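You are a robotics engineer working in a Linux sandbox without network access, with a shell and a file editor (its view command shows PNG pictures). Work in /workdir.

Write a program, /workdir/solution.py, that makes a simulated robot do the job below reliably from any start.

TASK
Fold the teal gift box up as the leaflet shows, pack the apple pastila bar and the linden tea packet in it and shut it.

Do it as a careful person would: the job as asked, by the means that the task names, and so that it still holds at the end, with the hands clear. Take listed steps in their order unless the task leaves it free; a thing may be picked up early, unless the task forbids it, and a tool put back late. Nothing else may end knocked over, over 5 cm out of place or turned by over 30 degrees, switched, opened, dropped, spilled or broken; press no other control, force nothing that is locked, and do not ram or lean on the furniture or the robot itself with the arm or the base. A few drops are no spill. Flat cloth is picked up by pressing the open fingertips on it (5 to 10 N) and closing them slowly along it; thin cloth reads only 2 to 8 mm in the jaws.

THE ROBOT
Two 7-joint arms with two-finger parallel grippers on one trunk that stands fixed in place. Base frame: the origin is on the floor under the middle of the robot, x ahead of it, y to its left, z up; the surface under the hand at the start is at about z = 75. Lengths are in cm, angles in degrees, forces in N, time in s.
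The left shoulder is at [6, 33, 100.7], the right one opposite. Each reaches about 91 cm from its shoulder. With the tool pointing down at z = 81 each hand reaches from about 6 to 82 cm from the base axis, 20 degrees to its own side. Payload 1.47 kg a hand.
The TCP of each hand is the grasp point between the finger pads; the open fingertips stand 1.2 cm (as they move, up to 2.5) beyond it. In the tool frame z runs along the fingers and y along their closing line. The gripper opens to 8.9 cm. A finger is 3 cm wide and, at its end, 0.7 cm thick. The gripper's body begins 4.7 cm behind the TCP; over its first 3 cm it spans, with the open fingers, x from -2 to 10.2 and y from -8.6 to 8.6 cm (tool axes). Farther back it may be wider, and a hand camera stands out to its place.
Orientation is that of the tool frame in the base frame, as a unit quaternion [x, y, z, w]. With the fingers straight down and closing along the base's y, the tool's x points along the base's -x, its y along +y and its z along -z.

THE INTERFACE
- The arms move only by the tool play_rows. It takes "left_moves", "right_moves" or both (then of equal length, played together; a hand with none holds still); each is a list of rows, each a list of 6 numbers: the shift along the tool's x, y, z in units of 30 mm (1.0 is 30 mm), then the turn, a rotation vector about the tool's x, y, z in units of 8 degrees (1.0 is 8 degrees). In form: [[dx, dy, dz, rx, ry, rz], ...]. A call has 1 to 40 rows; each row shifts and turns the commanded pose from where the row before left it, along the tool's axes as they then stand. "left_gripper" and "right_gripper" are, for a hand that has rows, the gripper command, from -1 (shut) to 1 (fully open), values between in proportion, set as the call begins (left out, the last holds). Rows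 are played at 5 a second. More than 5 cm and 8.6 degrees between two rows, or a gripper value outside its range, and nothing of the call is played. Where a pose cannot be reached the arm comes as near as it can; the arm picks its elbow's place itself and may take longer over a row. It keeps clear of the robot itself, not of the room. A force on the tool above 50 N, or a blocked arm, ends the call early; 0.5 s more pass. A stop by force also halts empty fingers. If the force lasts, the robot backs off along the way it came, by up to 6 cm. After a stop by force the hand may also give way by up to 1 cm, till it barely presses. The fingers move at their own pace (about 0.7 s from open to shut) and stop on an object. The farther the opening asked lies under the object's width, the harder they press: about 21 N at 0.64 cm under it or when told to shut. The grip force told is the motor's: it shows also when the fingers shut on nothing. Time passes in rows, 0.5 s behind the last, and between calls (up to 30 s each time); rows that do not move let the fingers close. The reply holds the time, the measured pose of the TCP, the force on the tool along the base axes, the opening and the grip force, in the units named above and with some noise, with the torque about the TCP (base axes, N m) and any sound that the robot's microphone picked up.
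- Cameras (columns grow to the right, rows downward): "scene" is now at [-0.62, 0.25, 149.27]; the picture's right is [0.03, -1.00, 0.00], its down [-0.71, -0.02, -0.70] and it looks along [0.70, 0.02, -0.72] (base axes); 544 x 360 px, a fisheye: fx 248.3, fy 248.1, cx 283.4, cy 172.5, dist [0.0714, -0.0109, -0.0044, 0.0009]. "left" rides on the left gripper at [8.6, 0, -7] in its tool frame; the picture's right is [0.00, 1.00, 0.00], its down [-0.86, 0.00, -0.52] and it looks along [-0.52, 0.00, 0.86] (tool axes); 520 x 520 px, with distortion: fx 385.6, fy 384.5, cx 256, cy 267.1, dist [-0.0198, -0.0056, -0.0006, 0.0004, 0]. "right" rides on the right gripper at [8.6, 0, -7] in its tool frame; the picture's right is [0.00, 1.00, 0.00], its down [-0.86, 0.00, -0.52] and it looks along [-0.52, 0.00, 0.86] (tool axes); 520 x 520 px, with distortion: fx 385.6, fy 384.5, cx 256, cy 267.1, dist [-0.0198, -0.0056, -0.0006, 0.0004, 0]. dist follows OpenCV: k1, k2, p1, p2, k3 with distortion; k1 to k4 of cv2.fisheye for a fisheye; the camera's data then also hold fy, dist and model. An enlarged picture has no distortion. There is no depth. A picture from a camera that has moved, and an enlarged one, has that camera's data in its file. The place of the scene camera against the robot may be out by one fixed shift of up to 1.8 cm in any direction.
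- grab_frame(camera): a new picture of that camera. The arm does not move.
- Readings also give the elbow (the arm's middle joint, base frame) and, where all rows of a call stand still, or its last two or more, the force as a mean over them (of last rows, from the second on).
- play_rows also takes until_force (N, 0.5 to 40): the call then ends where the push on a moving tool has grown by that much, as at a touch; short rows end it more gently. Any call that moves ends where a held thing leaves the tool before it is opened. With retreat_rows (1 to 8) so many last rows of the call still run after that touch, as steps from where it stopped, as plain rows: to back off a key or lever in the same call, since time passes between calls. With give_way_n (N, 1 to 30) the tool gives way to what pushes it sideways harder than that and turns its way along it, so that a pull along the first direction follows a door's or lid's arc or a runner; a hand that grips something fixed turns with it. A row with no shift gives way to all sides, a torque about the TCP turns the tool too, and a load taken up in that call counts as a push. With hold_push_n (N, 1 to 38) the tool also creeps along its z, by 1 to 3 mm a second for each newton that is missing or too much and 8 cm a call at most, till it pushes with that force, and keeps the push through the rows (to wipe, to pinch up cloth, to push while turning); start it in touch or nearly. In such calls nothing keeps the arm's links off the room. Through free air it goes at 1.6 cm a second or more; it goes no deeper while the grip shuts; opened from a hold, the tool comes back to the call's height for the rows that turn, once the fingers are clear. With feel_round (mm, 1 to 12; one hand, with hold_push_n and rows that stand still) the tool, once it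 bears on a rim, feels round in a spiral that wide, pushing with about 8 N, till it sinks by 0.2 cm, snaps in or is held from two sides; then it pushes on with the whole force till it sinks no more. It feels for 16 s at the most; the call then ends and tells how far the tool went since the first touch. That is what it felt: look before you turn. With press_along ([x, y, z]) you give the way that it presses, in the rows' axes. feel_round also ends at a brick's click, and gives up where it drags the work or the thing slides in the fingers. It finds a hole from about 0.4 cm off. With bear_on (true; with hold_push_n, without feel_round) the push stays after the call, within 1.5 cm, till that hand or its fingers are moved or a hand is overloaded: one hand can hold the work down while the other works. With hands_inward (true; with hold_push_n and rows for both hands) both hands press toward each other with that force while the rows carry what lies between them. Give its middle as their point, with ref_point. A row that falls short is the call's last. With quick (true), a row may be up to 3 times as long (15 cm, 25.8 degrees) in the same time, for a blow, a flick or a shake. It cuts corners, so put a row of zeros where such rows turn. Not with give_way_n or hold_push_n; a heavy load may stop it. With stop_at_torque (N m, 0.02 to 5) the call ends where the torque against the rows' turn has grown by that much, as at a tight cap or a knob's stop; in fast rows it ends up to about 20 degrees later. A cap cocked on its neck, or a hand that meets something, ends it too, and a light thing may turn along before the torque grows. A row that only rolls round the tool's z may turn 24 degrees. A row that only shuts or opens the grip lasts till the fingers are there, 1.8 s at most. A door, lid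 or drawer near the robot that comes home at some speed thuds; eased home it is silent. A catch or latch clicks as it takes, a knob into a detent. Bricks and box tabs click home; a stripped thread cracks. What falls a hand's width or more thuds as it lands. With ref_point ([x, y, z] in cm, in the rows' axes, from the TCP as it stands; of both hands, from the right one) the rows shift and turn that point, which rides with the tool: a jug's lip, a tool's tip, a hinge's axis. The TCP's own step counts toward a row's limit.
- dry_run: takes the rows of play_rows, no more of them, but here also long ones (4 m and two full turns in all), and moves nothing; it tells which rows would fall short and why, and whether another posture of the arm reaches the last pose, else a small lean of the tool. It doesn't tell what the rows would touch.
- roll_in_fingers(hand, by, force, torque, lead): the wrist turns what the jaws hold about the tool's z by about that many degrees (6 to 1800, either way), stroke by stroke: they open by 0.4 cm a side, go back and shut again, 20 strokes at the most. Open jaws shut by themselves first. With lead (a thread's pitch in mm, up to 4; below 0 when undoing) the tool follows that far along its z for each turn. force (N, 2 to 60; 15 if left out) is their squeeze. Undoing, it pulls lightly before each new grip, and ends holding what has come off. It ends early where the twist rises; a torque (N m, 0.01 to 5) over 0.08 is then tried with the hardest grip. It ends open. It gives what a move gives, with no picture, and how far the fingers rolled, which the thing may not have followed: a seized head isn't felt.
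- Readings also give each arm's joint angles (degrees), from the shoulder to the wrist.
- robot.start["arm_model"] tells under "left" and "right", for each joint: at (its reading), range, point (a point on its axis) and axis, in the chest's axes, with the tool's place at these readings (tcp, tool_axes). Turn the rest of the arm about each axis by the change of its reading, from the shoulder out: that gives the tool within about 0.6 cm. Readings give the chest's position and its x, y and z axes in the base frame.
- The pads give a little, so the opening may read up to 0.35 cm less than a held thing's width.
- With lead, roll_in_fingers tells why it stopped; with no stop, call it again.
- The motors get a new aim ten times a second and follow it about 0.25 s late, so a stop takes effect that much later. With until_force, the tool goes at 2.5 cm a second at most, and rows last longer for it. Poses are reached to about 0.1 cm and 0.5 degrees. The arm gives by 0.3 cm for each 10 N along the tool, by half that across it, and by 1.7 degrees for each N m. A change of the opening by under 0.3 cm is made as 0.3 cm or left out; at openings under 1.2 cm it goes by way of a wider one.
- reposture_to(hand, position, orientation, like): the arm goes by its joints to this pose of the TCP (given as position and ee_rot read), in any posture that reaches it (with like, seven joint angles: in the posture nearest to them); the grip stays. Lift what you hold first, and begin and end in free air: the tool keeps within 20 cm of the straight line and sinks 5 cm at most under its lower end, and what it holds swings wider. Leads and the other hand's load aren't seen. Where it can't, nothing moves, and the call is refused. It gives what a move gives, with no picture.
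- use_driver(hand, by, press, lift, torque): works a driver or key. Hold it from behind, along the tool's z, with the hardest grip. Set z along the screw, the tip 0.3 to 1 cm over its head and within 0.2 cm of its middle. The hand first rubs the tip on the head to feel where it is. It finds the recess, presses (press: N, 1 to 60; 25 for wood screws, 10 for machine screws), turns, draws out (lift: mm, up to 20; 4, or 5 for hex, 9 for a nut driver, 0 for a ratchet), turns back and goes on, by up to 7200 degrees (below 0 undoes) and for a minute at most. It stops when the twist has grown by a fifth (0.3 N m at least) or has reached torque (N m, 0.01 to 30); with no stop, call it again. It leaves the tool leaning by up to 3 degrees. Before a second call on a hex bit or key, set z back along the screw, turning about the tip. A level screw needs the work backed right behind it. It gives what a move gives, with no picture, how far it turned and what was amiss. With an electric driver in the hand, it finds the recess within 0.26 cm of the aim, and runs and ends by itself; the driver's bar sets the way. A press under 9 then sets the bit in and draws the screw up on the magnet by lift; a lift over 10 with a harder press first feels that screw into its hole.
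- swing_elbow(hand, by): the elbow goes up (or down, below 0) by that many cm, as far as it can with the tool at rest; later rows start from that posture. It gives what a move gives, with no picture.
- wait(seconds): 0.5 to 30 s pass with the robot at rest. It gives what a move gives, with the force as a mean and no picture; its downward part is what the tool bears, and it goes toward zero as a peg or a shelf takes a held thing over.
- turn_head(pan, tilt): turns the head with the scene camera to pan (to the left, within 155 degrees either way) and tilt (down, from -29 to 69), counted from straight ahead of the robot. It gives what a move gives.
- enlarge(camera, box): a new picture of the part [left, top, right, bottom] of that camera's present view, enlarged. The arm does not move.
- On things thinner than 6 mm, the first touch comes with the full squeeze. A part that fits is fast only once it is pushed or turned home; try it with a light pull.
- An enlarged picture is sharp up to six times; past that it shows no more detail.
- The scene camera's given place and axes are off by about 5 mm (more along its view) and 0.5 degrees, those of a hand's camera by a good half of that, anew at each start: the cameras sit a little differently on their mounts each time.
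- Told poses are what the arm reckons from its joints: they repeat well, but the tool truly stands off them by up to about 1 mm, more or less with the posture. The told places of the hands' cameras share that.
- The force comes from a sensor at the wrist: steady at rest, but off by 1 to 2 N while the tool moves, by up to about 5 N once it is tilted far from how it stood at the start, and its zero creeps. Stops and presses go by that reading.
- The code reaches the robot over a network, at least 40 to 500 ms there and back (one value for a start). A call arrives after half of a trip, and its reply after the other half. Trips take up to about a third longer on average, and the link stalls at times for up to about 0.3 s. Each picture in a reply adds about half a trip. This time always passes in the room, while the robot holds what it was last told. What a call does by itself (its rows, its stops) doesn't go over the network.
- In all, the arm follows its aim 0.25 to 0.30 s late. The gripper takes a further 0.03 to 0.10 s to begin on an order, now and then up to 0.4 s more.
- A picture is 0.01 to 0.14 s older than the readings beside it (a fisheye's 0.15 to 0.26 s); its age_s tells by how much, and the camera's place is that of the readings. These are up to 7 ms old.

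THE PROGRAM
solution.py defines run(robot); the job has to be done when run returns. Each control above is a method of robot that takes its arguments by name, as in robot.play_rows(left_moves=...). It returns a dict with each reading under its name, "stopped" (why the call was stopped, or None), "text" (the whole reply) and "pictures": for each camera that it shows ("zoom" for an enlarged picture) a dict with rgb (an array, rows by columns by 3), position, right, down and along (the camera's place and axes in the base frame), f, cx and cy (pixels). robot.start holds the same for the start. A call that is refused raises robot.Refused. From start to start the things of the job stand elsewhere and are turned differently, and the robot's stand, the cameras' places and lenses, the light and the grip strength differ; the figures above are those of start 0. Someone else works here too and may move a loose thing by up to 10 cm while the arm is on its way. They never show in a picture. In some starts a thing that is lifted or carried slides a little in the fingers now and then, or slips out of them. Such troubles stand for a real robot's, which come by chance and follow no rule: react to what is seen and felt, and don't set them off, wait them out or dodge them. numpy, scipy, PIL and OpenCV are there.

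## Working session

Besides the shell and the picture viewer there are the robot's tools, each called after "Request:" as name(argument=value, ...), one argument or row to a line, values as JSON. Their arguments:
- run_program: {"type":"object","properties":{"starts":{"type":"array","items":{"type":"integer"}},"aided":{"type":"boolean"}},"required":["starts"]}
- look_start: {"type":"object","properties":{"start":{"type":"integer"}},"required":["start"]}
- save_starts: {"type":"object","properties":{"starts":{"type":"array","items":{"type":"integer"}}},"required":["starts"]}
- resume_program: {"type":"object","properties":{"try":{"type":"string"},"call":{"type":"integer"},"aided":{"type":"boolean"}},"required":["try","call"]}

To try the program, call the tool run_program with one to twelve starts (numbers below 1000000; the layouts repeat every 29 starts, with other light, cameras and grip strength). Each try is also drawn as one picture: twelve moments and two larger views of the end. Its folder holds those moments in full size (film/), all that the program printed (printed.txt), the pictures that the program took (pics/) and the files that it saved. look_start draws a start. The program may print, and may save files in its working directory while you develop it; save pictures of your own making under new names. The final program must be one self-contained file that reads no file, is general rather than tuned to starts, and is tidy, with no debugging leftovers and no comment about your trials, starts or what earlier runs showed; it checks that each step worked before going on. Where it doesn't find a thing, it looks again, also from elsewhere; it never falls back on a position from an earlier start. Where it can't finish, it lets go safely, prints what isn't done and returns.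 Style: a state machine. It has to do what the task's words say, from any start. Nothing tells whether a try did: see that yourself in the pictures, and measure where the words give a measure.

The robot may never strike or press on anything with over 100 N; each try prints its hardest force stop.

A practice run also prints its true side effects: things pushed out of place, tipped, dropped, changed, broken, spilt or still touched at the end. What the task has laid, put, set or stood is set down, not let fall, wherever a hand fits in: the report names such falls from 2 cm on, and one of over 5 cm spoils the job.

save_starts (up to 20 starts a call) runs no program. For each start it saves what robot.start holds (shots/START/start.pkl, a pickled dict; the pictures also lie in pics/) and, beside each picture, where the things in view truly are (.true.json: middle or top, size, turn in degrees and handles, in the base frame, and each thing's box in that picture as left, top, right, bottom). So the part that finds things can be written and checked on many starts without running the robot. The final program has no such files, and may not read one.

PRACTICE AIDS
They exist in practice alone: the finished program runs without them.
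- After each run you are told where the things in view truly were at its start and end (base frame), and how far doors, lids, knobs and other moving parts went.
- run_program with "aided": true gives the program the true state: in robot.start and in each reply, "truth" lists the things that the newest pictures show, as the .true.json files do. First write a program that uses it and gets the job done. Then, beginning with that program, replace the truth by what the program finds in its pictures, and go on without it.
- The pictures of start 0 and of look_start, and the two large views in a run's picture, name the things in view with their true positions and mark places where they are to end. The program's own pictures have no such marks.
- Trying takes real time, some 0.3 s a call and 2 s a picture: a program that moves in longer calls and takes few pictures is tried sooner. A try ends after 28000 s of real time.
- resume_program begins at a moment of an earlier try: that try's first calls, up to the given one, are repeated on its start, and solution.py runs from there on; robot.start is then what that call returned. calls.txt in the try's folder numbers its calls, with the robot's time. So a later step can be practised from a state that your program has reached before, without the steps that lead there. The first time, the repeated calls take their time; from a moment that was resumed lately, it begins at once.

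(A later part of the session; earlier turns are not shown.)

Request:
run_program(
  starts=[0,1,2,3,4,5,15,17,11,7],
  aided=true,
)

```text
start 0: the program ran to its end; ended at 682 s after 329 calls; force stops 0; side effects: none; picture: runs/084_start0/film.png
truly, at the start (base frame, cm): teal gift box middle [55.8, 19.1, 75.1], turned -66.0 degrees; apple pastila bar middle [56.8, 49.9, 75.9], turned -148.0 degrees; teal gift box inside top [56.1, 19.2, 75.3], turned -66.0 degrees; linden tea packet middle [55.0, -18.5, 75.9], turned -65.0 degrees; teal gift box right front ear middle [52.5, 5.7, 75.1], turned to -0.0 degrees (shut 90.0, open 0.0); teal gift box right inner wall middle [63.5, 1.8, 75.1], turned to 0.0 degrees (shut 90.0, open 0.0); teal gift box right wall top middle [62.1, 4.9, 75.1], turned to 0.0 degrees (shut 90.0, open 0.0); teal gift box right outer wall middle [60.7, 8.1, 75.1], turned to -0.0 degrees (shut 90.0, open 0.0); teal gift box front wall middle [48.0, 15.6, 75.1], turned to 0.0 degrees (shut 90.0, open 0.0); teal gift box right back ear middle [67.9, 12.6, 75.1], turned to 0.0 degrees (shut 90.0, open 0.0); teal gift box left front ear middle [43.6, 25.5, 75.1], turned to -0.0 degrees (shut 90.0, open 0.0); teal gift box back wall middle [63.6, 22.6, 75.1], turned to -0.0 degrees (shut 90.0, open 0.0); scrap tray middle [53.5, 79.5, 76.4], turned -90.0 degrees; teal gift box left outer wall middle [50.9, 30.0, 75.1], turned to -0.0 degrees (shut 90.0, open 0.0)
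truly, at the end (base frame, cm): teal gift box middle [49.9, 0.0, 75.1], turned 89.0 degrees; apple pastila bar middle [49.5, 0.1, 78.0], turned -90.0 degrees; teal gift box inside top [49.5, 0.0, 75.3], turned 89.0 degrees; linden tea packet middle [49.2, 0.2, 76.2], turned 0.0 degrees
truly, parts that move: teal gift box right front ear turns from 90 (shut) to 0 (open) degrees: -0 at the start, -27.8 to 159.6 on the way, 89.5 at the end; teal gift box right inner wall turns from 90 (shut) to 0 (open) degrees: 0 at the start, 0 to 109.5 on the way, 86.3 at the end; teal gift box right wall top turns from 90 (shut) to 0 (open) degrees: 0 at the start, 0 to 99.1 on the way, 93 at the end; teal gift box right outer wall turns from 90 (shut) to 0 (open) degrees: -0 at the start, -0 to 90.4 on the way, 89.6 at the end; teal gift box front wall turns from 90 (shut) to 0 (open) degrees: 0 at the start, 0 to 148.6 on the way, 89.2 at the end; teal gift box right back ear turns from 90 (shut) to 0 (open) degrees: 0 at the start, -14.4 to 153.7 on the way, 89.5 at the end; teal gift box left front ear turns from 90 (shut) to 0 (open) degrees: -0 at the start, -27.8 to 157 on the way, 89.5 at the end; teal gift box back wall turns from 90 (shut) to 0 (open) degrees: -0 at the start, -0.1 to 141.9 on the way, 91.2 at the end

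#0 survey F0 B0 L0: <6 a0.96 e0.86,0.35,0.1> 
#15 make_room F0 B0 L0: 
#31 raise_front F0 B0 L0: <54 a0.90 moved1.3> 
#63 crease_front F90 B0 L0: <71 a0.90 Rfe-8/-13> 
#71 raise_back F82 B0 L0: <80 a0.95 tilt4.9/5> 
#91 crease_back F87 B35 L2: [99 stop: left tool] <101 a0.89 Rbe-8/-1> 
#101 fold_ears F87 B78 L-29: 
#133 fold_ears F88 B72 L-28: 
#155 lock_sides F88 B72 L-28: w0.92 [190 heard click, click] 
#192 lock_sides F89 B89 L-28: <198 a0.90 e0.04,-0.28,0.3> w0.92 [215 heard click, click] 
#224 pack F89 B89 L-28: yellow at [-32.7 -13.8   0. ] true [-32.8 -13.7   0.9] 0 False slide -0.04 [-0.41 -0.03  1.82] 0 yellow at [0.2 0.3 0.3] true [0.  0.7 1.2] 0 True 
#244 pack F89 B89 L-28: red at [49.8 -8.3  0. ] true [49.9 -8.3  0.9] 0 False slide 0.44 [ 0.25 -0.04  2.04] 1 red at [-0.   0.4  2.1] true [0.1 0.4 3. ] 0 True 
#266 crease_wings F89 B89 L-28: w0.79 w0.79 <301 a0.90 lid26/20 e0.00,-0.35,0.0> 
#301 shut_lid F89 B89 L26: [318 stop: left tool] 
#323 press_lid F89 B89 L85: The box is folded, packed and shut.
real 2362s

start 1: the program ran to its end; ended at 710 s after 338 calls; force stops 0; side effects: none; picture: runs/084_start1/film.png
truly, at the start (base frame, cm): teal gift box middle [52.2, -4.0, 75.1], turned -26.0 degrees; apple pastila bar middle [49.9, 31.5, 75.9], turned 104.0 degrees; teal gift box inside top [52.3, -3.7, 75.3], turned -26.0 degrees; linden tea packet middle [49.6, -37.7, 75.9], turned -48.0 degrees; teal gift box right front ear middle [58.3, -16.3, 75.1], turned to -0.0 degrees (shut 90.0, open 0.0); teal gift box front wall middle [48.5, -11.7, 75.1], turned to 0.0 degrees (shut 90.0, open 0.0); teal gift box right outer wall middle [63.0, -9.3, 75.1], turned to -0.0 degrees (shut 90.0, open 0.0); teal gift box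 left front ear middle [38.7, -6.9, 75.1], turned to -0.0 degrees (shut 90.0, open 0.0); teal gift box right wall top middle [66.1, -10.8, 75.1], turned to 0.0 degrees (shut 90.0, open 0.0); teal gift box right inner wall middle [69.2, -12.3, 75.1], turned to 0.0 degrees (shut 90.0, open 0.0); teal gift box left outer wall middle [41.4, 1.2, 75.1], turned to -0.0 degrees (shut 90.0, open 0.0); teal gift box left inner wall middle [35.1, 4.2, 75.1], turned to 0.0 degrees (shut 90.0, open 0.0); teal gift box left back ear middle [46.0, 8.3, 75.1], turned to 0.0 degrees (shut 90.0, open 0.0); teal gift box left wall top middle [38.2, 2.7, 75.1], turned to 0.0 degrees (shut 90.0, open 0.0); teal gift box right back ear middle [65.6, -1.2, 75.1], turned to 0.0 degrees (shut 90.0, open 0.0); teal gift box left lid wing middle [50.5, 15.6, 75.1], turned to 0.0 degrees (shut 90.0, open 0.0)
truly, at the end (base frame, cm): teal gift box middle [50.0, -0.7, 75.1], turned 91.0 degrees; apple pastila bar middle [49.8, -0.7, 78.0], turned -88.0 degrees; teal gift box inside top [49.6, -0.7, 75.3], turned 91.0 degrees; linden tea packet middle [49.6, -0.6, 76.2], turned 2.0 degrees; scrap tray middle [48.5, 64.5, 76.4], turned -90.0 degrees
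truly, parts that move: teal gift box right front ear turns from 90 (shut) to 0 (open) degrees: -0 at the start, -35.6 to 156.6 on the way, 89.5 at the end; teal gift box front wall turns from 90 (shut) to 0 (open) degrees: 0 at the start, 0 to 150.3 on the way, 89.2 at the end; teal gift box right outer wall turns from 90 (shut) to 0 (open) degrees: -0 at the start, -0 to 90.4 on the way, 89.6 at the end; teal gift box left front ear turns from 90 (shut) to 0 (open) degrees: -0 at the start, -35.6 to 156 on the way, 89.5 at the end; teal gift box right wall top turns from 90 (shut) to 0 (open) degrees: 0 at the start, 0 to 99.2 on the way, 93.1 at the end; teal gift box right inner wall turns from 90 (shut) to 0 (open) degrees: 0 at the start, 0 to 108.8 on the way, 86.2 at the end; teal gift box left outer wall turns from 90 (shut) to 0 (open) degrees: -0 at the start, -0 to 90.5 on the way, 89.6 at the end; teal gift box left inner wall turns from 90 (shut) to 0 (open) degrees: 0 at the start, 0 to 109.6 on the way, 89.5 at the end

#0 survey F0 B0 L0: <6 a0.98 e0.36,0.57,0.4> 
#15 make_room F0 B0 L0: 
#42 raise_front F0 B0 L0: 
#72 crease_front F89 B0 L0: <80 a0.89 Rfe-8/-17> 
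#80 raise_back F83 B0 L0: <89 a0.92 tilt4.9/5> 
#100 crease_back F88 B35 L2: [108 stop: left tool] 
#110 fold_ears F87 B79 L-29: 
#142 fold_ears F89 B72 L-29: 
#164 lock_sides F89 B74 L-29: w0.93 [199 heard click, click] 
#201 lock_sides F89 B89 L-29: w0.93 [224 heard click, click] 
#233 pack F89 B89 L-29: yellow at [-44.1  -3.5   0. ] true [-44.   -3.3   1. ] 0 False slide 0.18 [ 0.11 -0.04  1.8 ] 0 yellow at [0.  0.3 0.3] true [0.1 0.4 1.3] 0 True 
#253 pack F89 B89 L-29: red at [ 32.2 -12.3   0. ] true [ 32.3 -12.4   1. ] 0 False slide -0.25 [ 0.32 -0.06  2.01] 0 red at [-0.1  0.   2.1] true [0.1 0.2 3.1] 0 True 
#275 crease_wings F89 B89 L-29: w0.81 w0.84 <310 a0.95 lid26/21> 
#310 shut_lid F89 B89 L26: [327 stop: left tool] 
#332 press_lid F89 B89 L85: The box is folded, packed and shut.
real 2423s

start 2: the program ran to its end; ended at 699 s after 342 calls; force stops 0; side effects: none; picture: runs/084_start2/film.png
truly, at the start (base frame, cm): teal gift box middle [60.7, -0.2, 75.1], turned -158.0 degrees; apple pastila bar middle [58.5, 39.1, 75.9], turned -4.0 degrees; teal gift box inside top [60.9, -0.6, 75.3], turned -158.0 degrees; linden tea packet middle [60.8, -31.4, 75.9], turned -19.0 degrees; teal gift box right lid wing middle [57.9, -19.7, 75.1], turned to 0.0 degrees (shut 90.0, open 0.0); teal gift box right back ear middle [53.9, -12.1, 75.1], turned to 0.0 degrees (shut 90.0, open 0.0); teal gift box right inner wall middle [43.2, -7.4, 75.1], turned to 0.0 degrees (shut 90.0, open 0.0); teal gift box right wall top middle [46.4, -6.1, 75.1], turned to 0.0 degrees (shut 90.0, open 0.0); teal gift box lid middle [67.2, -15.9, 75.1], turned to -0.0 degrees (shut 90.0, open 0.0); teal gift box right outer wall middle [49.6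, -4.8, 75.1], turned to -0.0 degrees (shut 90.0, open 0.0); teal gift box tuck flap middle [70.2, -23.3, 75.1], turned to -0.0 degrees (shut 90.0, open 0.0); teal gift box back wall middle [64.0, -8.1, 75.1], turned to -0.0 degrees (shut 90.0, open 0.0); teal gift box right front ear middle [47.4, 3.4, 75.1], turned to -0.0 degrees (shut 90.0, open 0.0); teal gift box front wall middle [57.5, 7.7, 75.1], turned to 0.0 degrees (shut 90.0, open 0.0); teal gift box left lid wing middle [76.4, -12.1, 75.1], turned to 0.0 degrees (shut 90.0, open 0.0); teal gift box left back ear middle [74.0, -3.8, 75.1], turned to 0.0 degrees (shut 90.0, open 0.0)
truly, at the end (base frame, cm): teal gift box middle [49.8, -0.3, 75.1], turned 87.0 degrees; apple pastila bar middle [49.4, -0.2, 78.0], turned 87.0 degrees; teal gift box inside top [49.4, -0.3, 75.3], turned 87.0 degrees; linden tea packet middle [49.1, -0.3, 76.2], turned -3.0 degrees; scrap tray middle [58.5, 69.5, 76.4], turned -90.0 degrees
truly, parts that move: teal gift box right lid wing turns from 90 (shut) to 0 (open) degrees: 0 at the start, 0 to 172 on the way, 103.3 at the end; teal gift box right back ear turns from 90 (shut) to 0 (open) degrees: 0 at the start, -14.7 to 156.2 on the way, 89.5 at the end; teal gift box right inner wall turns from 90 (shut) to 0 (open) degrees: 0 at the start, 0 to 110.2 on the way, 91.3 at the end; teal gift box right wall top turns from 90 (shut) to 0 (open) degrees: 0 at the start, 0 to 98.9 on the way, 88 at the end; teal gift box lid turns from 90 (shut) to 0 (open) degrees: -0 at the start, -58.2 to 91.3 on the way, 91.3 at the end; teal gift box right outer wall turns from 90 (shut) to 0 (open) degrees: -0 at the start, -0.2 to 90.5 on the way, 89.6 at the end; teal gift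 box tuck flap turns from 90 (shut) to 0 (open) degrees: -0 at the start, -0 to 115.2 on the way, 88.3 at the end; teal gift box back wall turns from 90 (shut) to 0 (open) degrees: -0 at the start, -0.2 to 142 on the way, 91.2 at the end

#0 survey F0 B0 L0: <6 a0.95 e-0.01,0.87,0.3> 
#15 make_room F0 B0 L0: 
#31 raise_front F0 B0 L0: 
#63 crease_front F89 B0 L0: <71 a0.90 Lfe-8/-14> 
#71 raise_back F82 B0 L0: <80 a0.92 tilt5.1/5> 
#91 crease_back F87 B35 L2: [99 stop: left tool] <101 a0.89 Lbe-8/-1> 
#101 fold_ears F87 B78 L-29: 
#133 fold_ears F89 B73 L-32: 
#155 lock_sides F88 B74 L-32: w0.92 [190 heard click, click] 
#192 lock_sides F89 B89 L-33: w0.92 [221 heard click, click] 
#224 pack F89 B89 L-33: yellow at [-35.9 -12.7   0. ] true [-35.9 -12.8   1. ] 0 False Trouble in packing the tea and the bar: the right hand does not hold the linden tea packet.

#236 recover F89 B89 L-33: 
#237 pack F89 B89 L-33: yellow at [-35.6 -18.9   0. ] true [-35.6 -18.9   1. ] 0 False slide 0.02 [0.06 0.04 1.85] 0 yellow at [-0.1  0.5  0.3] true [-0.1  0.5  1.3] 0 True 
#257 pack F89 B89 L-33: red at [39.1 -8.6  0. ] true [39.2 -8.5  1. ] 0 False slide 0.08 [0.03 0.01 1.98] 0 red at [-0.   0.4  2.1] true [0.1 0.1 3.1] 0 True 
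#279 crease_wings F89 B89 L-33: w0.81 w0.81 <314 a0.89 lid25/21> 
#314 shut_lid F89 B89 L25: [331 stop: left tool] 
#336 press_lid F89 B89 L90: The box is folded, packed and shut.
real 2354s

start 3: the program ran to its end; ended at 731 s after 379 calls; force stops 1, the hardest at 50 N; side effects: none; picture: runs/084_start3/film.png
truly, at the start (base frame, cm): teal gift box middle [54.1, 4.0, 75.1], turned -125.0 degrees; apple pastila bar middle [58.9, 39.7, 75.9], turned 145.0 degrees; teal gift box inside top [54.5, 3.8, 75.3], turned -125.0 degrees; linden tea packet middle [57.8, -24.5, 75.9], turned -124.0 degrees; teal gift box right wall top middle [45.2, -8.6, 75.1], turned to 0.0 degrees (shut 90.0, open 0.0); teal gift box right inner wall middle [43.2, -11.4, 75.1], turned to 0.0 degrees (shut 90.0, open 0.0); teal gift box right outer wall middle [47.2, -5.8, 75.1], turned to -0.0 degrees (shut 90.0, open 0.0); teal gift box right back ear middle [54.7, -9.7, 75.1], turned to 0.0 degrees (shut 90.0, open 0.0); teal gift box right front ear middle [41.0, 0.0, 75.1], turned to -0.0 degrees (shut 90.0, open 0.0); teal gift box left front ear middle [53.6, 17.8, 75.1], turned to -0.0 degrees (shut 90.0, open 0.0); teal gift box front wall middle [47.2, 9.0, 75.1], turned to 0.0 degrees (shut 90.0, open 0.0); teal gift box right lid wing middle [62.2, -13.9, 75.1], turned to 0.0 degrees (shut 90.0, open 0.0); teal gift box back wall middle [61.1, -0.9, 75.1], turned to -0.0 degrees (shut 90.0, open 0.0); teal gift box left outer wall middle [61.1, 13.8, 75.1], turned to -0.0 degrees (shut 90.0, open 0.0); teal gift box left wall top middle [63.1, 16.7, 75.1], turned to 0.0 degrees (shut 90.0, open 0.0); teal gift box lid middle [68.0, -5.8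, 75.1], turned to -0.0 degrees (shut 90.0, open 0.0)
truly, at the end (base frame, cm): teal gift box middle [50.0, 0.3, 75.1], turned 88.0 degrees; apple pastila bar middle [49.8, 0.5, 78.0], turned -92.0 degrees; teal gift box inside top [49.6, 0.3, 75.3], turned 88.0 degrees; linden tea packet middle [49.9, 0.4, 76.2], turned 178.0 degrees; scrap tray middle [53.5, 69.5, 76.4], turned -90.0 degrees
truly, parts that move: teal gift box right wall top turns from 90 (shut) to 0 (open) degrees: 0 at the start, 0 to 98.9 on the way, 89.4 at the end; teal gift box right inner wall turns from 90 (shut) to 0 (open) degrees: 0 at the start, 0 to 107.7 on the way, 89.9 at the end; teal gift box right outer wall turns from 90 (shut) to 0 (open) degrees: -0 at the start, -0 to 90.5 on the way, 89.6 at the end; teal gift box right back ear turns from 90 (shut) to 0 (open) degrees: 0 at the start, -21.2 to 156.4 on the way, 89.5 at the end; teal gift box right front ear turns from 90 (shut) to 0 (open) degrees: -0 at the start, -33.3 to 154.1 on the way, 89.5 at the end; teal gift box left front ear turns from 90 (shut) to 0 (open) degrees: -0 at the start, -33.3 to 157.7 on the way, 89.5 at the end; teal gift box front wall turns from 90 (shut) to 0 (open) degrees: 0 at the start, 0 to 149.8 on the way, 89.2 at the end; teal gift box right lid wing turns from 90 (shut) to 0 (open) degrees: 0 at the start, 0 to 172 on the way, 103.1 at the end

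#0 survey F0 B0 L0: <6 a0.99 e-0.50,1.01,-0.9> 
#15 make_room F0 B0 L0: 
#31 raise_front F0 B0 L0: [53 stop: row 2 (right hand): the force on the tool passed its limit ] Trouble in raising the front wall: the move was stopped: stopped in row 2 (right hand): the force on the tool passed its limit at 50 N (the readings are from after the stop); the commanded pose is now the measured one.

#61 recover F0 B0 L0: <62 a0.98 moved1.3> 
#66 raise_front F7 B0 L0: 
#98 crease_front F90 B0 L0: <106 a0.92 Lfe-8/-16> 
#106 raise_back F82 B0 L0: <115 a0.92 tilt5.0/5> 
#126 crease_back F87 B35 L2: [129 stop: left tool] [135 stop: left tool] 
#137 fold_ears F87 B80 L-31: 
#169 fold_ears F89 B74 L-32: 
#191 lock_sides F89 B73 L-32: [218 stop: left tool] w0.92 [227 heard click, click] 
#229 lock_sides F89 B89 L-32: w0.92 [252 heard click, click] 
#261 pack F89 B89 L-32: yellow at [-27.9 -11.8   0. ] true [-28.  -11.8   0.9] 0 False Trouble in packing the tea and the bar: the right hand does not hold the linden tea packet.

#273 recover F89 B89 L-32: 
#274 pack F89 B89 L-32: yellow at [-33.7 -19.3   0. ] true [-33.7 -19.4   0.9] 0 False slide 0.09 [0.21 0.03 1.87] 0 yellow at [0.2 0.1 0.3] true [-0.  -0.   1.2] 0 True 
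#294 pack F89 B89 L-32: red at [39.4 -8.7  0. ] true [39.5 -8.6  0.9] 0 False slide 0.07 [ 0.14 -0.02  1.94] 0 red at [-0.   0.1  2.1] true [-0.   0.1  3. ] 0 True 
#316 crease_wings F89 B89 L-32: w0.81 w0.81 <351 a0.91 lid25/21> 
#351 shut_lid F89 B89 L25: [368 stop: left tool] 
#373 press_lid F89 B89 L90: The box is folded, packed and shut.
real 2465s

start 4: the program ran to its end; ended at 689 s after 340 calls; force stops 0; side effects: none; picture: runs/084_start4/film.png
truly, at the start (base frame, cm): teal gift box middle [58.7, 4.4, 75.1], turned -74.0 degrees; apple pastila bar middle [59.5, 35.0, 75.9], turned 89.0 degrees; teal gift box inside top [59.0, 4.5, 75.3], turned -74.0 degrees; linden tea packet middle [57.8, -28.2, 75.9], turned -129.0 degrees; teal gift box left inner wall middle [53.5, 22.6, 75.1], turned to 0.0 degrees (shut 90.0, open 0.0); teal gift box right front ear middle [53.5, -8.4, 75.1], turned to -0.0 degrees (shut 90.0, open 0.0); teal gift box left wall top middle [54.5, 19.3, 75.1], turned to 0.0 degrees (shut 90.0, open 0.0); teal gift box left outer wall middle [55.4, 15.9, 75.1], turned to -0.0 degrees (shut 90.0, open 0.0); teal gift box left front ear middle [47.6, 12.6, 75.1], turned to -0.0 degrees (shut 90.0, open 0.0); teal gift box front wall middle [50.5, 2.1, 75.1], turned to 0.0 degrees (shut 90.0, open 0.0); teal gift box right outer wall middle [61.9, -7.2, 75.1], turned to -0.0 degrees (shut 90.0, open 0.0); teal gift box right wall top middle [62.9, -10.5, 75.1], turned to 0.0 degrees (shut 90.0, open 0.0); teal gift box right inner wall middle [63.8, -13.8, 75.1], turned to 0.0 degrees (shut 90.0, open 0.0); teal gift box left back ear middle [63.8, 17.1, 75.1], turned to 0.0 degrees (shut 90.0,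 open 0.0); teal gift box right back ear middle [69.7, -3.8, 75.1], turned to 0.0 degrees (shut 90.0, open 0.0); teal gift box left lid wing middle [72.3, 18.6, 75.1], turned to 0.0 degrees (shut 90.0, open 0.0)
truly, at the end (base frame, cm): teal gift box middle [49.0, 0.1, 75.1], turned 88.0 degrees; apple pastila bar middle [48.8, 0.2, 78.0], turned 89.0 degrees; teal gift box inside top [48.6, 0.1, 75.3], turned 88.0 degrees; linden tea packet middle [48.1, 0.0, 76.2], turned 179.0 degrees; scrap tray middle [58.5, 69.5, 76.4], turned -90.0 degrees
truly, parts that move: teal gift box left inner wall turns from 90 (shut) to 0 (open) degrees: 0 at the start, 0 to 110 on the way, 89.6 at the end; teal gift box right front ear turns from 90 (shut) to 0 (open) degrees: -0 at the start, -31 to 157.3 on the way, 89.5 at the end; teal gift box left wall top turns from 90 (shut) to 0 (open) degrees: 0 at the start, 0 to 98.8 on the way, 89.7 at the end; teal gift box left outer wall turns from 90 (shut) to 0 (open) degrees: -0 at the start, -0.8 to 90.5 on the way, 89.6 at the end; teal gift box left front ear turns from 90 (shut) to 0 (open) degrees: -0 at the start, -31 to 154.9 on the way, 89.5 at the end; teal gift box front wall turns from 90 (shut) to 0 (open) degrees: 0 at the start, 0 to 149.3 on the way, 89.2 at the end; teal gift box right outer wall turns from 90 (shut) to 0 (open) degrees: -0 at the start, -0 to 90.4 on the way, 89.6 at the end; teal gift box right wall top turns from 90 (shut) to 0 (open) degrees: 0 at the start, 0 to 98.9 on the way, 93 at the end

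#0 survey F0 B0 L0: <6 a0.93 e0.14,-0.28,0.2> 
#15 make_room F0 B0 L0: 
#42 raise_front F0 B0 L0: <65 a0.91 moved1.2> 
#74 crease_front F89 B0 L0: <82 a0.96 Rfe-8/-14> 
#82 raise_back F83 B0 L0: <91 a0.89 tilt4.9/5> 
#102 crease_back F88 B35 L1: [110 stop: left tool] <112 a0.90 Rbe-8/-1> 
#112 fold_ears F87 B78 L-27: 
#144 fold_ears F89 B70 L-26: 
#166 lock_sides F90 B71 L-26: w0.91 [201 heard click, click] 
#203 lock_sides F89 B89 L-26: w0.91 [226 heard click, click] <235 a0.58> 
#235 pack F89 B89 L-25: <236 a0.56> yellow at [-37.2 -11.    0. ] true [-37.3 -11.2   0.8] 0 False <245 a0.55> slide 0.17 [-0.59  0.02  2.07] 0 <255 a0.57> yellow at [-0.2  0.3  0.3] true [-0.1  0.9  1.1] 0 True 
#255 pack F89 B89 L-25: <256 a0.58> red at [ 35.  -13.9   0. ] true [ 35.2 -13.8   0.8] 0 False <265 a0.60> slide -0.03 [-0.06 -0.02  2.08] 0 <270 a0.57> red at [0.  0.2 2.1] true [0.1 0.2 2.9] 0 True 
#277 crease_wings F89 B89 L-25: w0.79 w0.79 
#312 shut_lid F89 B89 L24: [329 stop: left tool] 
#334 press_lid F89 B89 L95: The box is folded, packed and shut.
real 2374s

start 5: the program ran to its end; ended at 745 s after 369 calls; force stops 0; side effects: none; picture: runs/084_start5/film.png
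truly, at the start (base frame, cm): teal gift box middle [49.0, -1.4, 75.1], turned -69.0 degrees; apple pastila bar middle [53.2, 32.0, 75.9], turned -88.0 degrees; teal gift box inside top [49.4, -1.3, 75.3], turned -69.0 degrees; linden tea packet middle [51.8, -35.9, 75.9], turned 99.0 degrees; teal gift box right front ear middle [45.1, -14.6, 75.1], turned to -0.0 degrees (shut 90.0, open 0.0); teal gift box right inner wall middle [55.9, -19.0, 75.1], turned to 0.0 degrees (shut 90.0, open 0.0); teal gift box right wall top middle [54.7, -15.8, 75.1], turned to 0.0 degrees (shut 90.0, open 0.0); teal gift box right outer wall middle [53.4, -12.6, 75.1], turned to -0.0 degrees (shut 90.0, open 0.0); teal gift box left inner wall middle [42.1, 16.2, 75.1], turned to 0.0 degrees (shut 90.0, open 0.0); teal gift box left wall top middle [43.3, 13.0, 75.1], turned to 0.0 degrees (shut 90.0, open 0.0); teal gift box left outer wall middle [44.6, 9.8, 75.1], turned to -0.0 degrees (shut 90.0, open 0.0); teal gift box front wall middle [41.1, -4.5, 75.1], turned to 0.0 degrees (shut 90.0, open 0.0); teal gift box left back ear middle [52.9, 11.8, 75.1], turned to 0.0 degrees (shut 90.0, open 0.0); teal gift box left front ear middle [37.2, 5.7, 75.1], turned to -0.0 degrees (shut 90.0, open 0.0); teal gift box right back ear middle [60.8, -8.4, 75.1], turned to 0.0 degrees (shut 90.0, open 0.0); teal gift box left lid wing middle [61.1, 14.1, 75.1], turned to 0.0 degrees (shut 90.0, open 0.0)
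truly, at the end (base frame, cm): teal gift box middle [49.9, -0.3, 75.1], turned 90.0 degrees; apple pastila bar middle [49.9, -0.3, 78.0], turned 90.0 degrees; teal gift box inside top [49.5, -0.3, 75.3], turned 90.0 degrees; linden tea packet middle [49.6, -0.3, 76.2], turned -180.0 degrees; scrap tray middle [48.5, 64.5, 76.4], turned -90.0 degrees
truly, parts that move: teal gift box right front ear turns from 90 (shut) to 0 (open) degrees: -0 at the start, -28.1 to 161.5 on the way, 89.5 at the end; teal gift box right inner wall turns from 90 (shut) to 0 (open) degrees: 0 at the start, 0 to 109.5 on the way, 86.3 at the end; teal gift box right wall top turns from 90 (shut) to 0 (open) degrees: 0 at the start, 0 to 99.3 on the way, 93.1 at the end; teal gift box right outer wall turns from 90 (shut) to 0 (open) degrees: -0 at the start, -0 to 90.4 on the way, 89.6 at the end; teal gift box left inner wall turns from 90 (shut) to 0 (open) degrees: 0 at the start, 0 to 109.8 on the way, 90 at the end; teal gift box left wall top turns from 90 (shut) to 0 (open) degrees: 0 at the start, 0 to 98.8 on the way, 89.3 at the end; teal gift box left outer wall turns from 90 (shut) to 0 (open) degrees: -0 at the start, -0 to 90.5 on the way, 89.6 at the end; teal gift box front wall turns from 90 (shut) to 0 (open) degrees: 0 at the start, 0 to 148.6 on the way, 89.2 at the end

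#0 survey F0 B0 L0: <6 a0.99 e-0.04,-0.40,0.6> 
#15 make_room F0 B0 L0: 
#42 raise_front F0 B0 L0: Trouble in raising the front wall: the edge of the front wall was not felt.

#68 recover F0 B0 L0: <69 a0.95 moved2.7> 
#73 raise_front F-0 B0 L0: 
#104 crease_front F90 B0 L0: <112 a0.92 Rfe-8/-13> 
#112 raise_back F82 B0 L0: <121 a0.93 tilt5.0/5> 
#132 crease_back F87 B35 L2: [140 stop: left tool] <142 a0.82 Rbe-8/-1> 
#142 fold_ears F87 B78 L-29: 
#174 fold_ears F88 B73 L-28: 
#196 lock_sides F88 B72 L-28: w0.91 [230 heard click, click] 
#232 lock_sides F89 B89 L-28: w0.91 [255 heard click, click] 
#264 pack F89 B89 L-28: yellow at [-38.8  -8.9   0. ] true [-38.8  -8.7   1. ] 0 False slide 0.15 [-0.06 -0.13  2.01] 0 yellow at [-0.1  0.4  0.3] true [0.1 0.3 1.3] 0 True 
#284 pack F89 B89 L-28: red at [ 31.6 -12.8   0. ] true [ 31.7 -12.8   1. ] 0 False slide 0.36 [ 0.27 -0.01  2.5 ] 1 red at [-0.1  0.1  2.1] true [0.1 0.1 3.1] 0 True 
#306 crease_wings F89 B89 L-28: w0.8 w0.84 <341 a0.94 lid26/20> 
#341 shut_lid F89 B89 L26: [358 stop: left tool] 
#363 press_lid F89 B89 L85: The box is folded, packed and shut.
real 2679s

start 15: the program ran to its end; ended at 800 s after 352 calls; force stops 0; side effects: none; picture: runs/084_start15/film.png
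truly, at the start (base frame, cm): teal gift box middle [59.2, 17.2, 75.1], turned -115.0 degrees; apple pastila bar middle [60.2, 45.5, 75.9], turned -80.0 degrees; teal gift box inside top [59.5, 17.1, 75.3], turned -115.0 degrees; linden tea packet middle [60.5, -21.2, 75.9], turned -54.0 degrees; teal gift box left front ear middle [56.2, 30.7, 75.1], turned to -0.0 degrees (shut 90.0, open 0.0); teal gift box front wall middle [51.5, 20.9, 75.1], turned to 0.0 degrees (shut 90.0, open 0.0); teal gift box right front ear middle [46.9, 11.0, 75.1], turned to -0.0 degrees (shut 90.0, open 0.0); teal gift box left outer wall middle [64.3, 28.1, 75.1], turned to -0.0 degrees (shut 90.0, open 0.0); teal gift box left wall top middle [65.8, 31.2, 75.1], turned to 0.0 degrees (shut 90.0, open 0.0); teal gift box left inner wall middle [67.3, 34.3, 75.1], turned to 0.0 degrees (shut 90.0, open 0.0); teal gift box right outer wall middle [54.0, 6.4, 75.1], turned to -0.0 degrees (shut 90.0, open 0.0); teal gift box left back ear middle [71.4, 23.5, 75.1], turned to 0.0 degrees (shut 90.0, open 0.0); teal gift box right wall top middle [52.6, 3.2, 75.1], turned to 0.0 degrees (shut 90.0, open 0.0); teal gift box back wall middle [66.9, 13.6, 75.1], turned to -0.0 degrees (shut 90.0, open 0.0); teal gift box right inner wall middle [51.1, 0.2, 75.1], turned to 0.0 degrees (shut 90.0, open 0.0); teal gift box right back ear middle [62.1, 3.8, 75.1], turned to 0.0 degrees (shut 90.0, open 0.0)
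truly, at the end (base frame, cm): teal gift box middle [48.7, 0.0, 75.1], turned 87.0 degrees; apple pastila bar middle [48.2, 0.1, 78.0], turned 86.0 degrees; teal gift box inside top [48.3, 0.0, 75.3], turned 87.0 degrees; linden tea packet middle [48.2, 0.1, 76.2], turned -3.0 degrees
truly, parts that move: teal gift box left front ear turns from 90 (shut) to 0 (open) degrees: -0 at the start, -31.9 to 154.2 on the way, 89.5 at the end; teal gift box front wall turns from 90 (shut) to 0 (open) degrees: 0 at the start, 0 to 149.6 on the way, 89.2 at the end; teal gift box right front ear turns from 90 (shut) to 0 (open) degrees: -0 at the start, -31.9 to 150.3 on the way, 89.5 at the end; teal gift box left outer wall turns from 90 (shut) to 0 (open) degrees: -0 at the start, -0 to 90.4 on the way, 89.6 at the end; teal gift box left wall top turns from 90 (shut) to 0 (open) degrees: 0 at the start, 0 to 99.3 on the way, 93.1 at the end; teal gift box left inner wall turns from 90 (shut) to 0 (open) degrees: 0 at the start, 0 to 109.4 on the way, 86.3 at the end; teal gift box right outer wall turns from 90 (shut) to 0 (open) degrees: -0 at the start, -0.1 to 90.4 on the way, 89.6 at the end; teal gift box left back ear turns from 90 (shut) to 0 (open) degrees: 0 at the start, -11.9 to 155.8 on the way, 89.5 at the end

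#0 survey F0 B0 L0: <6 a0.96 e-0.89,-0.34,-0.3> 
#15 make_room F0 B0 L0: 
#42 raise_front F0 B0 L0: 
#75 crease_front F90 B0 L0: <83 a0.82 Lfe-8/-15> 
#83 raise_back F82 B0 L0: <92 a0.90 tilt5.6/6> 
#103 crease_back F86 B35 L1: [111 stop: left tool] <113 a0.82 Lbe-8/-1> 
#113 fold_ears F86 B78 L-27: 
#145 fold_ears F88 B71 L-29: 
#167 lock_sides F88 B71 L-30: w0.91 [202 heard click, click] 
#204 lock_sides F89 B89 L-31: w0.91 [233 heard click, click] 
#236 pack F89 B89 L-31: yellow at [-27.3 -15.3   0. ] true [-27.4 -15.6   0.7] 0 False slide 0.27 [0.35 0.   2.13] 0 yellow at [-0.1  0.6  0.3] true [-0.   0.2  1. ] 0 True 
#256 pack F89 B89 L-31: red at [ 47.7 -10.    0. ] true [ 47.7 -10.    0.7] 0 False Trouble in packing the tea and the bar: a finger met something beside the apple pastila bar.

#266 recover F89 B89 L-31: 
#267 pack F89 B89 L-31: red at [43.5 -6.5  0. ] true [43.4 -6.6  0.7] 0 False slide 0.25 [ 0.12 -0.03  2.22] 0 red at [-0.   0.4  2.1] true [-0.1  0.3  2.8] 0 True 
#289 crease_wings F89 B89 L-31: w0.8 w0.76 
#324 shut_lid F89 B89 L26: [341 stop: left tool] 
#346 press_lid F89 B89 L95: The box is folded, packed and shut.
real 2723s

start 17: the program ran to its end; ended at 687 s after 339 calls; force stops 0; side effects: none; picture: runs/084_start17/film.png
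truly, at the start (base frame, cm): teal gift box middle [52.0, -4.1, 75.1], turned 12.0 degrees; apple pastila bar middle [50.9, 31.6, 75.9], turned -148.0 degrees; teal gift box inside top [52.0, -3.7, 75.3], turned 12.0 degrees; linden tea packet middle [53.2, -26.8, 75.9], turned 124.0 degrees; teal gift box left front ear middle [43.1, -14.5, 75.1], turned to -0.0 degrees (shut 90.0, open 0.0); teal gift box lid middle [48.6, 12.5, 75.1], turned to -0.0 degrees (shut 90.0, open 0.0); teal gift box left lid wing middle [38.8, 10.5, 75.1], turned to 0.0 degrees (shut 90.0, open 0.0); teal gift box tuck flap middle [47.0, 20.4, 75.1], turned to -0.0 degrees (shut 90.0, open 0.0); teal gift box left wall top middle [36.9, -7.2, 75.1], turned to 0.0 degrees (shut 90.0, open 0.0); teal gift box left outer wall middle [40.3, -6.5, 75.1], turned to -0.0 degrees (shut 90.0, open 0.0); teal gift box left inner wall middle [33.5, -7.9, 75.1], turned to 0.0 degrees (shut 90.0, open 0.0); teal gift box back wall middle [50.3, 4.3, 75.1], turned to -0.0 degrees (shut 90.0, open 0.0); teal gift box front wall middle [53.7, -12.4, 75.1], turned to 0.0 degrees (shut 90.0, open 0.0); teal gift box left back ear middle [39.7, 2.0, 75.1], turned to 0.0 degrees (shut 90.0, open 0.0); teal gift box right lid wing middle [58.5, 14.5, 75.1], turned to 0.0 degrees (shut 90.0, open 0.0); teal gift box right back ear middle [61.0, 6.3, 75.1], turned to 0.0 degrees (shut 90.0, open 0.0)
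truly, at the end (base frame, cm): teal gift box middle [50.3, 0.0, 75.1], turned 88.0 degrees; apple pastila bar middle [50.0, 0.1, 78.0], turned -92.0 degrees; teal gift box inside top [49.9, 0.0, 75.3], turned 88.0 degrees; linden tea packet middle [50.0, 0.2, 76.2], turned 178.0 degrees; scrap tray middle [48.5, 69.5, 76.4], turned -90.0 degrees
truly, parts that move: teal gift box left front ear turns from 90 (shut) to 0 (open) degrees: -0 at the start, -31.5 to 155.5 on the way, 89.5 at the end; teal gift box lid turns from 90 (shut) to 0 (open) degrees: -0 at the start, -58.7 to 91.3 on the way, 91.3 at the end; teal gift box left lid wing turns from 90 (shut) to 0 (open) degrees: 0 at the start, -0.2 to 172 on the way, 103.3 at the end; teal gift box tuck flap turns from 90 (shut) to 0 (open) degrees: -0 at the start, -0.1 to 115.2 on the way, 88.3 at the end; teal gift box left wall top turns from 90 (shut) to 0 (open) degrees: 0 at the start, 0 to 98.9 on the way, 89.6 at the end; teal gift box left outer wall turns from 90 (shut) to 0 (open) degrees: -0 at the start, -0 to 90.5 on the way, 89.6 at the end; teal gift box left inner wall turns from 90 (shut) to 0 (open) degrees: 0 at the start, 0 to 109.9 on the way, 89.7 at the end; teal gift box back wall turns from 90 (shut) to 0 (open) degrees: -0 at the start, -0.2 to 141.8 on the way, 91.2 at the end

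#0 survey F0 B0 L0: <6 a0.96 e-0.42,0.68,-0.3> 
#15 make_room F0 B0 L0: 
#42 raise_front F0 B0 L0: 
#73 crease_front F89 B0 L0: <81 a0.89 Rfe-8/-15> 
#81 raise_back F82 B0 L0: <90 a0.90 tilt4.1/4> 
#101 crease_back F86 B35 L1: [109 stop: left tool] <111 a0.83 Rbe-8/-1> 
#111 fold_ears F86 B79 L-30: 
#143 fold_ears F88 B72 L-30: 
#165 lock_sides F88 B72 L-30: w0.91 [200 heard click, click] 
#202 lock_sides F89 B89 L-30: w0.91 [225 heard click, click] 
#234 pack F89 B89 L-30: yellow at [-34.4 -11.5   0. ] true [-34.5 -11.5   1. ] 0 False slide 0.09 [ 0.09 -0.05  1.72] 0 yellow at [0.1 0.3 0.3] true [0.1 0.2 1.3] 0 True 
#254 pack F89 B89 L-30: red at [ 31.7 -12.4   0. ] true [ 31.7 -12.2   1. ] 0 False slide 0.29 [ 0.57 -0.02  2.05] 0 red at [-0.   0.8  2.1] true [-0.1  0.3  3.1] 0 True 
#276 crease_wings F89 B89 L-30: w0.84 w0.79 <311 a0.90 lid26/20> 
#311 shut_lid F89 B89 L26: [328 stop: left tool] 
#333 press_lid F89 B89 L90: The box is folded, packed and shut.
real 2435s

start 11: the program ran to its end; ended at 645 s after 339 calls; force stops 0; side effects: none; picture: runs/084_start11/film.png
truly, at the start (base frame, cm): teal gift box middle [54.6, 3.7, 75.1], turned -119.0 degrees; apple pastila bar middle [55.4, 41.7, 75.9], turned 71.0 degrees; teal gift box inside top [54.9, 3.5, 75.3], turned -119.0 degrees; linden tea packet middle [54.3, -22.6, 75.9], turned -148.0 degrees; teal gift box left front ear middle [52.4, 17.3, 75.1], turned to -0.0 degrees (shut 90.0, open 0.0); teal gift box front wall middle [47.1, 7.8, 75.1], turned to 0.0 degrees (shut 90.0, open 0.0); teal gift box right front ear middle [42.0, -1.8, 75.1], turned to -0.0 degrees (shut 90.0, open 0.0); teal gift box right inner wall middle [45.6, -12.9, 75.1], turned to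 0.0 degrees (shut 90.0, open 0.0); teal gift box right wall top middle [47.2, -9.9, 75.1], turned to 0.0 degrees (shut 90.0, open 0.0); teal gift box right outer wall middle [48.9, -6.8, 75.1], turned to -0.0 degrees (shut 90.0, open 0.0); teal gift box left outer wall middle [60.3, 14.3, 75.1], turned to -0.0 degrees (shut 90.0, open 0.0); teal gift box left wall top middle [62.0, 17.3, 75.1], turned to 0.0 degrees (shut 90.0, open 0.0); teal gift box left inner wall middle [63.6, 20.3, 75.1], turned to 0.0 degrees (shut 90.0, open 0.0); teal gift box right back ear middle [56.8, -9.9, 75.1], turned to 0.0 degrees (shut 90.0, open 0.0); teal gift box left back ear middle [67.2, 9.2, 75.1], turned to 0.0 degrees (shut 90.0, open 0.0); teal gift box back wall middle [62.1, -0.4, 75.1], turned to -0.0 degrees (shut 90.0, open 0.0)
truly, at the end (base frame, cm): teal gift box middle [48.9, 0.9, 75.1], turned 89.0 degrees; apple pastila bar middle [49.3, 1.0, 78.0], turned 89.0 degrees; teal gift box inside top [48.5, 0.9, 75.3], turned 89.0 degrees; linden tea packet middle [48.5, 1.0, 76.2], turned 179.0 degrees; teal gift box right lid wing middle [40.9, 11.1, 85.9], turned to 0.1 degrees (shut 90.0, open 0.0); teal gift box tuck flap middle [36.4, 1.2, 92.7], turned to 0.1 degrees (shut 90.0, open 0.0); teal gift box lid middle [40.7, 1.1, 85.9], turned to -32.4 degrees (shut 90.0, open 0.0); teal gift box right wall top middle [49.1, 9.5, 81.5], turned to 89.3 degrees (shut 90.0, open 0.0); teal gift box right back ear middle [46.1, 9.5, 78.2], turned to 89.5 degrees (shut 90.0, open 0.0); teal gift box left lid wing middle [42.4, -6.1, 87.1], turned to 103.7 degrees (shut 90.0, open 0.0); teal gift box back wall middle [43.5, 1.1, 78.3], turned to 90.1 degrees (shut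 90.0, open 0.0); teal gift box right outer wall middle [49.1, 9.8, 78.3], turned to 89.6 degrees (shut 90.0, open 0.0); teal gift box right inner wall middle [49.1, 9.1, 78.4], turned to 90.0 degrees (shut 90.0, open 0.0); teal gift box right front ear middle [52.1, 9.4, 78.2], turned to 89.5 degrees (shut 90.0, open 0.0); teal gift box left wall top middle [48.7, -7.6, 81.4], turned to 93.1 degrees (shut 90.0, open 0.0); teal gift box front wall middle [54.3, 0.8, 78.3], turned to 89.5 degrees (shut 90.0, open 0.0)
truly, parts that move: teal gift box left front ear turns from 90 (shut) to 0 (open) degrees: -0 at the start, -31.6 to 157.9 on the way, 89.5 at the end; teal gift box front wall turns from 90 (shut) to 0 (open) degrees: 0 at the start, 0 to 149.4 on the way, 89.5 at the end; teal gift box right front ear turns from 90 (shut) to 0 (open) degrees: -0 at the start, -31.6 to 157.8 on the way, 89.5 at the end; teal gift box right inner wall turns from 90 (shut) to 0 (open) degrees: 0 at the start, 0 to 110 on the way, 90 at the end; teal gift box right wall top turns from 90 (shut) to 0 (open) degrees: 0 at the start, 0 to 98.9 on the way, 89.3 at the end; teal gift box right outer wall turns from 90 (shut) to 0 (open) degrees: -0 at the start, -0 to 90.5 on the way, 89.6 at the end; teal gift box left outer wall turns from 90 (shut) to 0 (open) degrees: -0 at the start, -0 to 90.4 on the way, 89.6 at the end; teal gift box left wall top turns from 90 (shut) to 0 (open) degrees: 0 at the start, 0 to 98.9 on the way, 93.1 at the end
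[216 heard click, click] 
#225 pack F89 B89 L-27: yellow at [-29.8 -10.5   0. ] true [-29.9 -10.4   0.8] 0 False slide 0.00 [-0.46  0.05  2.03] 1 yellow at [-0.   0.1  0.3] true [-0.   0.5  1.1] 0 True 
#245 pack F89 B89 L-27: red at [41.  -6.1  0. ] true [41.  -5.9  0.8] 0 False Trouble in packing the tea and the bar: the left hand does not hold the apple pastila bar.

#257 recover F89 B89 L-27: 
#258 pack F89 B89 L-27: red at [32.2 -4.1  0. ] true [32.2 -3.9  0.8] 0 False slide 0.09 [-0.05  0.04  2.13] 0 red at [-0.  -0.2  2.1] true [-0.  -0.2  2.9] 0 True 
#280 crease_wings F89 B89 L-27: w0.83 [299 left hand out of: row 4 (row 4: the arm would meet the robot's body; short by 2.0 cm and 0.0 degrees)] Trouble in creasing the lid's wings: the left hand fell short of its aim.

#307 recover F89 B89 L-27: <308 a0.84 Rw5/0> 
#308 crease_wings F89 B89 L-30: w0.79 [319 left hand out of: row 3 (row 3: the arm would meet the robot's body; short by 0.4 cm and 0.0 degrees)] Trouble in creasing the lid's wings: the left hand fell short of its aim.
[321 left hand out of: row 1 (row 1: the arm would meet the robot's body; short by 2.3 cm and 0.0 degrees)] The left hand is not clear: the left hand fell short of its aim.

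#325 recover F89 B89 L-30: <326 a0.87 Rw95/0 Lw90/104> 
#326 crease_wings F89 B89 L-35: <327 a0.83 Rw95/0> [328 left hand out of: row 1 (row 1: the arm would meet the robot's body; short by 1.2 cm and 5.0 degrees)] <329 a0.86 Rw95/0> [330 left hand out of: row 1 (row 1: the arm would meet the robot's body; short by 1.3 cm and 5.0 degrees)] Trouble in creasing the lid's wings: the left hand fell short of its aim.
[332 left hand out of: row 1 (row 1: the arm would meet the robot's body; short by 2.3 cm and 0.0 degrees)] The left hand is not clear: the left hand fell short of its aim.

#332 recover F89 B89 L-35: <333 a0.83 T12/0 Rw95/0 Lw90/104> 
#333 crease_wings F89 B89 L-35: <334 a0.86 Rw95/0> [335 left hand out of: row 1 (row 1: the arm would meet the robot's body; short by 1.2 cm and 4.0 degrees)] <336 a0.87 Rw95/0> [337 left hand out of: row 1 (row 1: the arm would meet the robot's body; short by 1.3 cm and 4.0 degrees)] Trouble in creasing the lid's wings: the left hand fell short of its aim.
[339 left hand out of: row 1 (row 1: the arm would meet the robot's body; short by 2.3 cm and 0.0 degrees)] The left hand is not clear: the left hand fell short of its aim.
Not done: creasing the lid's wings, shutting the lid, pressing the lid home.
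real 2185s

start 7: the program ran to its end; ended at 745 s after 341 calls; force stops 0; side effects: none; picture: runs/084_start7/film.png
truly, at the start (base frame, cm): teal gift box middle [56.1, -5.5, 75.1], turned -53.0 degrees; apple pastila bar middle [56.4, 34.9, 75.9], turned -159.0 degrees; teal gift box inside top [56.4, -5.3, 75.3], turned -53.0 degrees; linden tea packet middle [59.4, -29.3, 75.9], turned -152.0 degrees; teal gift box front wall middle [49.3, -10.7, 75.1], turned to 0.0 degrees (shut 90.0, open 0.0); teal gift box left inner wall middle [44.7, 9.5, 75.1], turned to 0.0 degrees (shut 90.0, open 0.0); teal gift box right front ear middle [56.0, -19.3, 75.1], turned to -0.0 degrees (shut 90.0, open 0.0); teal gift box left wall top middle [46.7, 6.8, 75.1], turned to 0.0 degrees (shut 90.0, open 0.0); teal gift box left outer wall middle [48.8, 4.0, 75.1], turned to -0.0 degrees (shut 90.0, open 0.0); teal gift box left front ear middle [42.8, -2.0, 75.1], turned to -0.0 degrees (shut 90.0, open 0.0); teal gift box left back ear middle [56.2, 8.2, 75.1], turned to 0.0 degrees (shut 90.0, open 0.0); teal gift box right outer wall middle [63.4, -15.1, 75.1], turned to -0.0 degrees (shut 90.0, open 0.0); teal gift box left lid wing middle [63.6, 12.7, 75.1], turned to 0.0 degrees (shut 90.0, open 0.0); teal gift box right wall top middle [65.5, -17.9, 75.1], turned to 0.0 degrees (shut 90.0, open 0.0); teal gift box right inner wall middle [67.6, -20.6, 75.1], turned to 0.0 degrees (shut 90.0, open 0.0); teal gift box back wall middle [62.9, -0.4, 75.1], turned to -0.0 degrees (shut 90.0, open 0.0)
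truly, at the end (base frame, cm): teal gift box middle [50.5, 0.2, 75.1], turned 89.0 degrees; apple pastila bar middle [50.7, 0.2, 78.0], turned -91.0 degrees; teal gift box inside top [50.1, 0.2, 75.3], turned 89.0 degrees; linden tea packet middle [50.2, 0.3, 76.2], turned 179.0 degrees; scrap tray middle [53.5, 69.5, 76.4], turned -90.0 degrees
truly, parts that move: teal gift box front wall turns from 90 (shut) to 0 (open) degrees: 0 at the start, 0 to 150 on the way, 89.2 at the end; teal gift box left inner wall turns from 90 (shut) to 0 (open) degrees: 0 at the start, 0 to 107.6 on the way, 89.5 at the end; teal gift box right front ear turns from 90 (shut) to 0 (open) degrees: -0 at the start, -33.9 to 158.3 on the way, 89.5 at the end; teal gift box left wall top turns from 90 (shut) to 0 (open) degrees: 0 at the start, 0 to 98.8 on the way, 89.8 at the end; teal gift box left outer wall turns from 90 (shut) to 0 (open) degrees: -0 at the start, -0 to 90.4 on the way, 89.6 at the end; teal gift box left front ear turns from 90 (shut) to 0 (open) degrees: -0 at the start, -33.9 to 158.9 on the way, 89.5 at the end; teal gift box left back ear turns from 90 (shut) to 0 (open) degrees: 0 at the start, -11.4 to 154 on the way, 89.5 at the end; teal gift box right outer wall turns from 90 (shut) to 0 (open) degrees: -0 at the start, -0 to 90.4 on the way, 89.6 at the end

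#0 survey F0 B0 L0: <6 a0.96 e-0.22,1.11,0.4> 
#15 make_room F0 B0 L0: 
#42 raise_front F0 B0 L0: 
#73 crease_front F90 B0 L0: <81 a0.95 Rfe-8/-16> 
#81 raise_back F82 B0 L0: <90 a0.95 tilt5.0/5> 
#101 crease_back F87 B35 L1: [109 stop: left tool] <111 a0.86 Rbe-8/-1> 
#111 fold_ears F87 B78 L-29: 
#143 fold_ears F88 B72 L-28: 
#165 lock_sides F88 B72 L-28: [192 stop: left tool] w0.92 [201 heard click, click] 
#203 lock_sides F89 B89 L-28: [224 stop: left tool] [224 heard click, click] w0.92 
#236 pack F89 B89 L-28: yellow at [-35.  -12.4   0. ] true [-35.1 -12.4   0.9] 0 False slide 0.01 [-0.03 -0.    1.86] 0 yellow at [0.  0.3 0.3] true [-0.   0.3  1.2] 0 True 
#256 pack F89 B89 L-28: red at [ 31.  -12.1   0. ] true [ 31.  -11.8   0.9] 0 False slide -0.21 [ 0.2  -0.03  2.01] 0 red at [-0.   0.2  2.1] true [-0.1 -0.1  3. ] 0 True 
#278 crease_wings F89 B89 L-28: w0.79 w0.79 <313 a0.91 lid26/21 e0.08,-0.29,0.0> 
#313 shut_lid F89 B89 L26: [330 stop: left tool] 
#335 press_lid F89 B89 L90: The box is folded, packed and shut.
real 2637s
```

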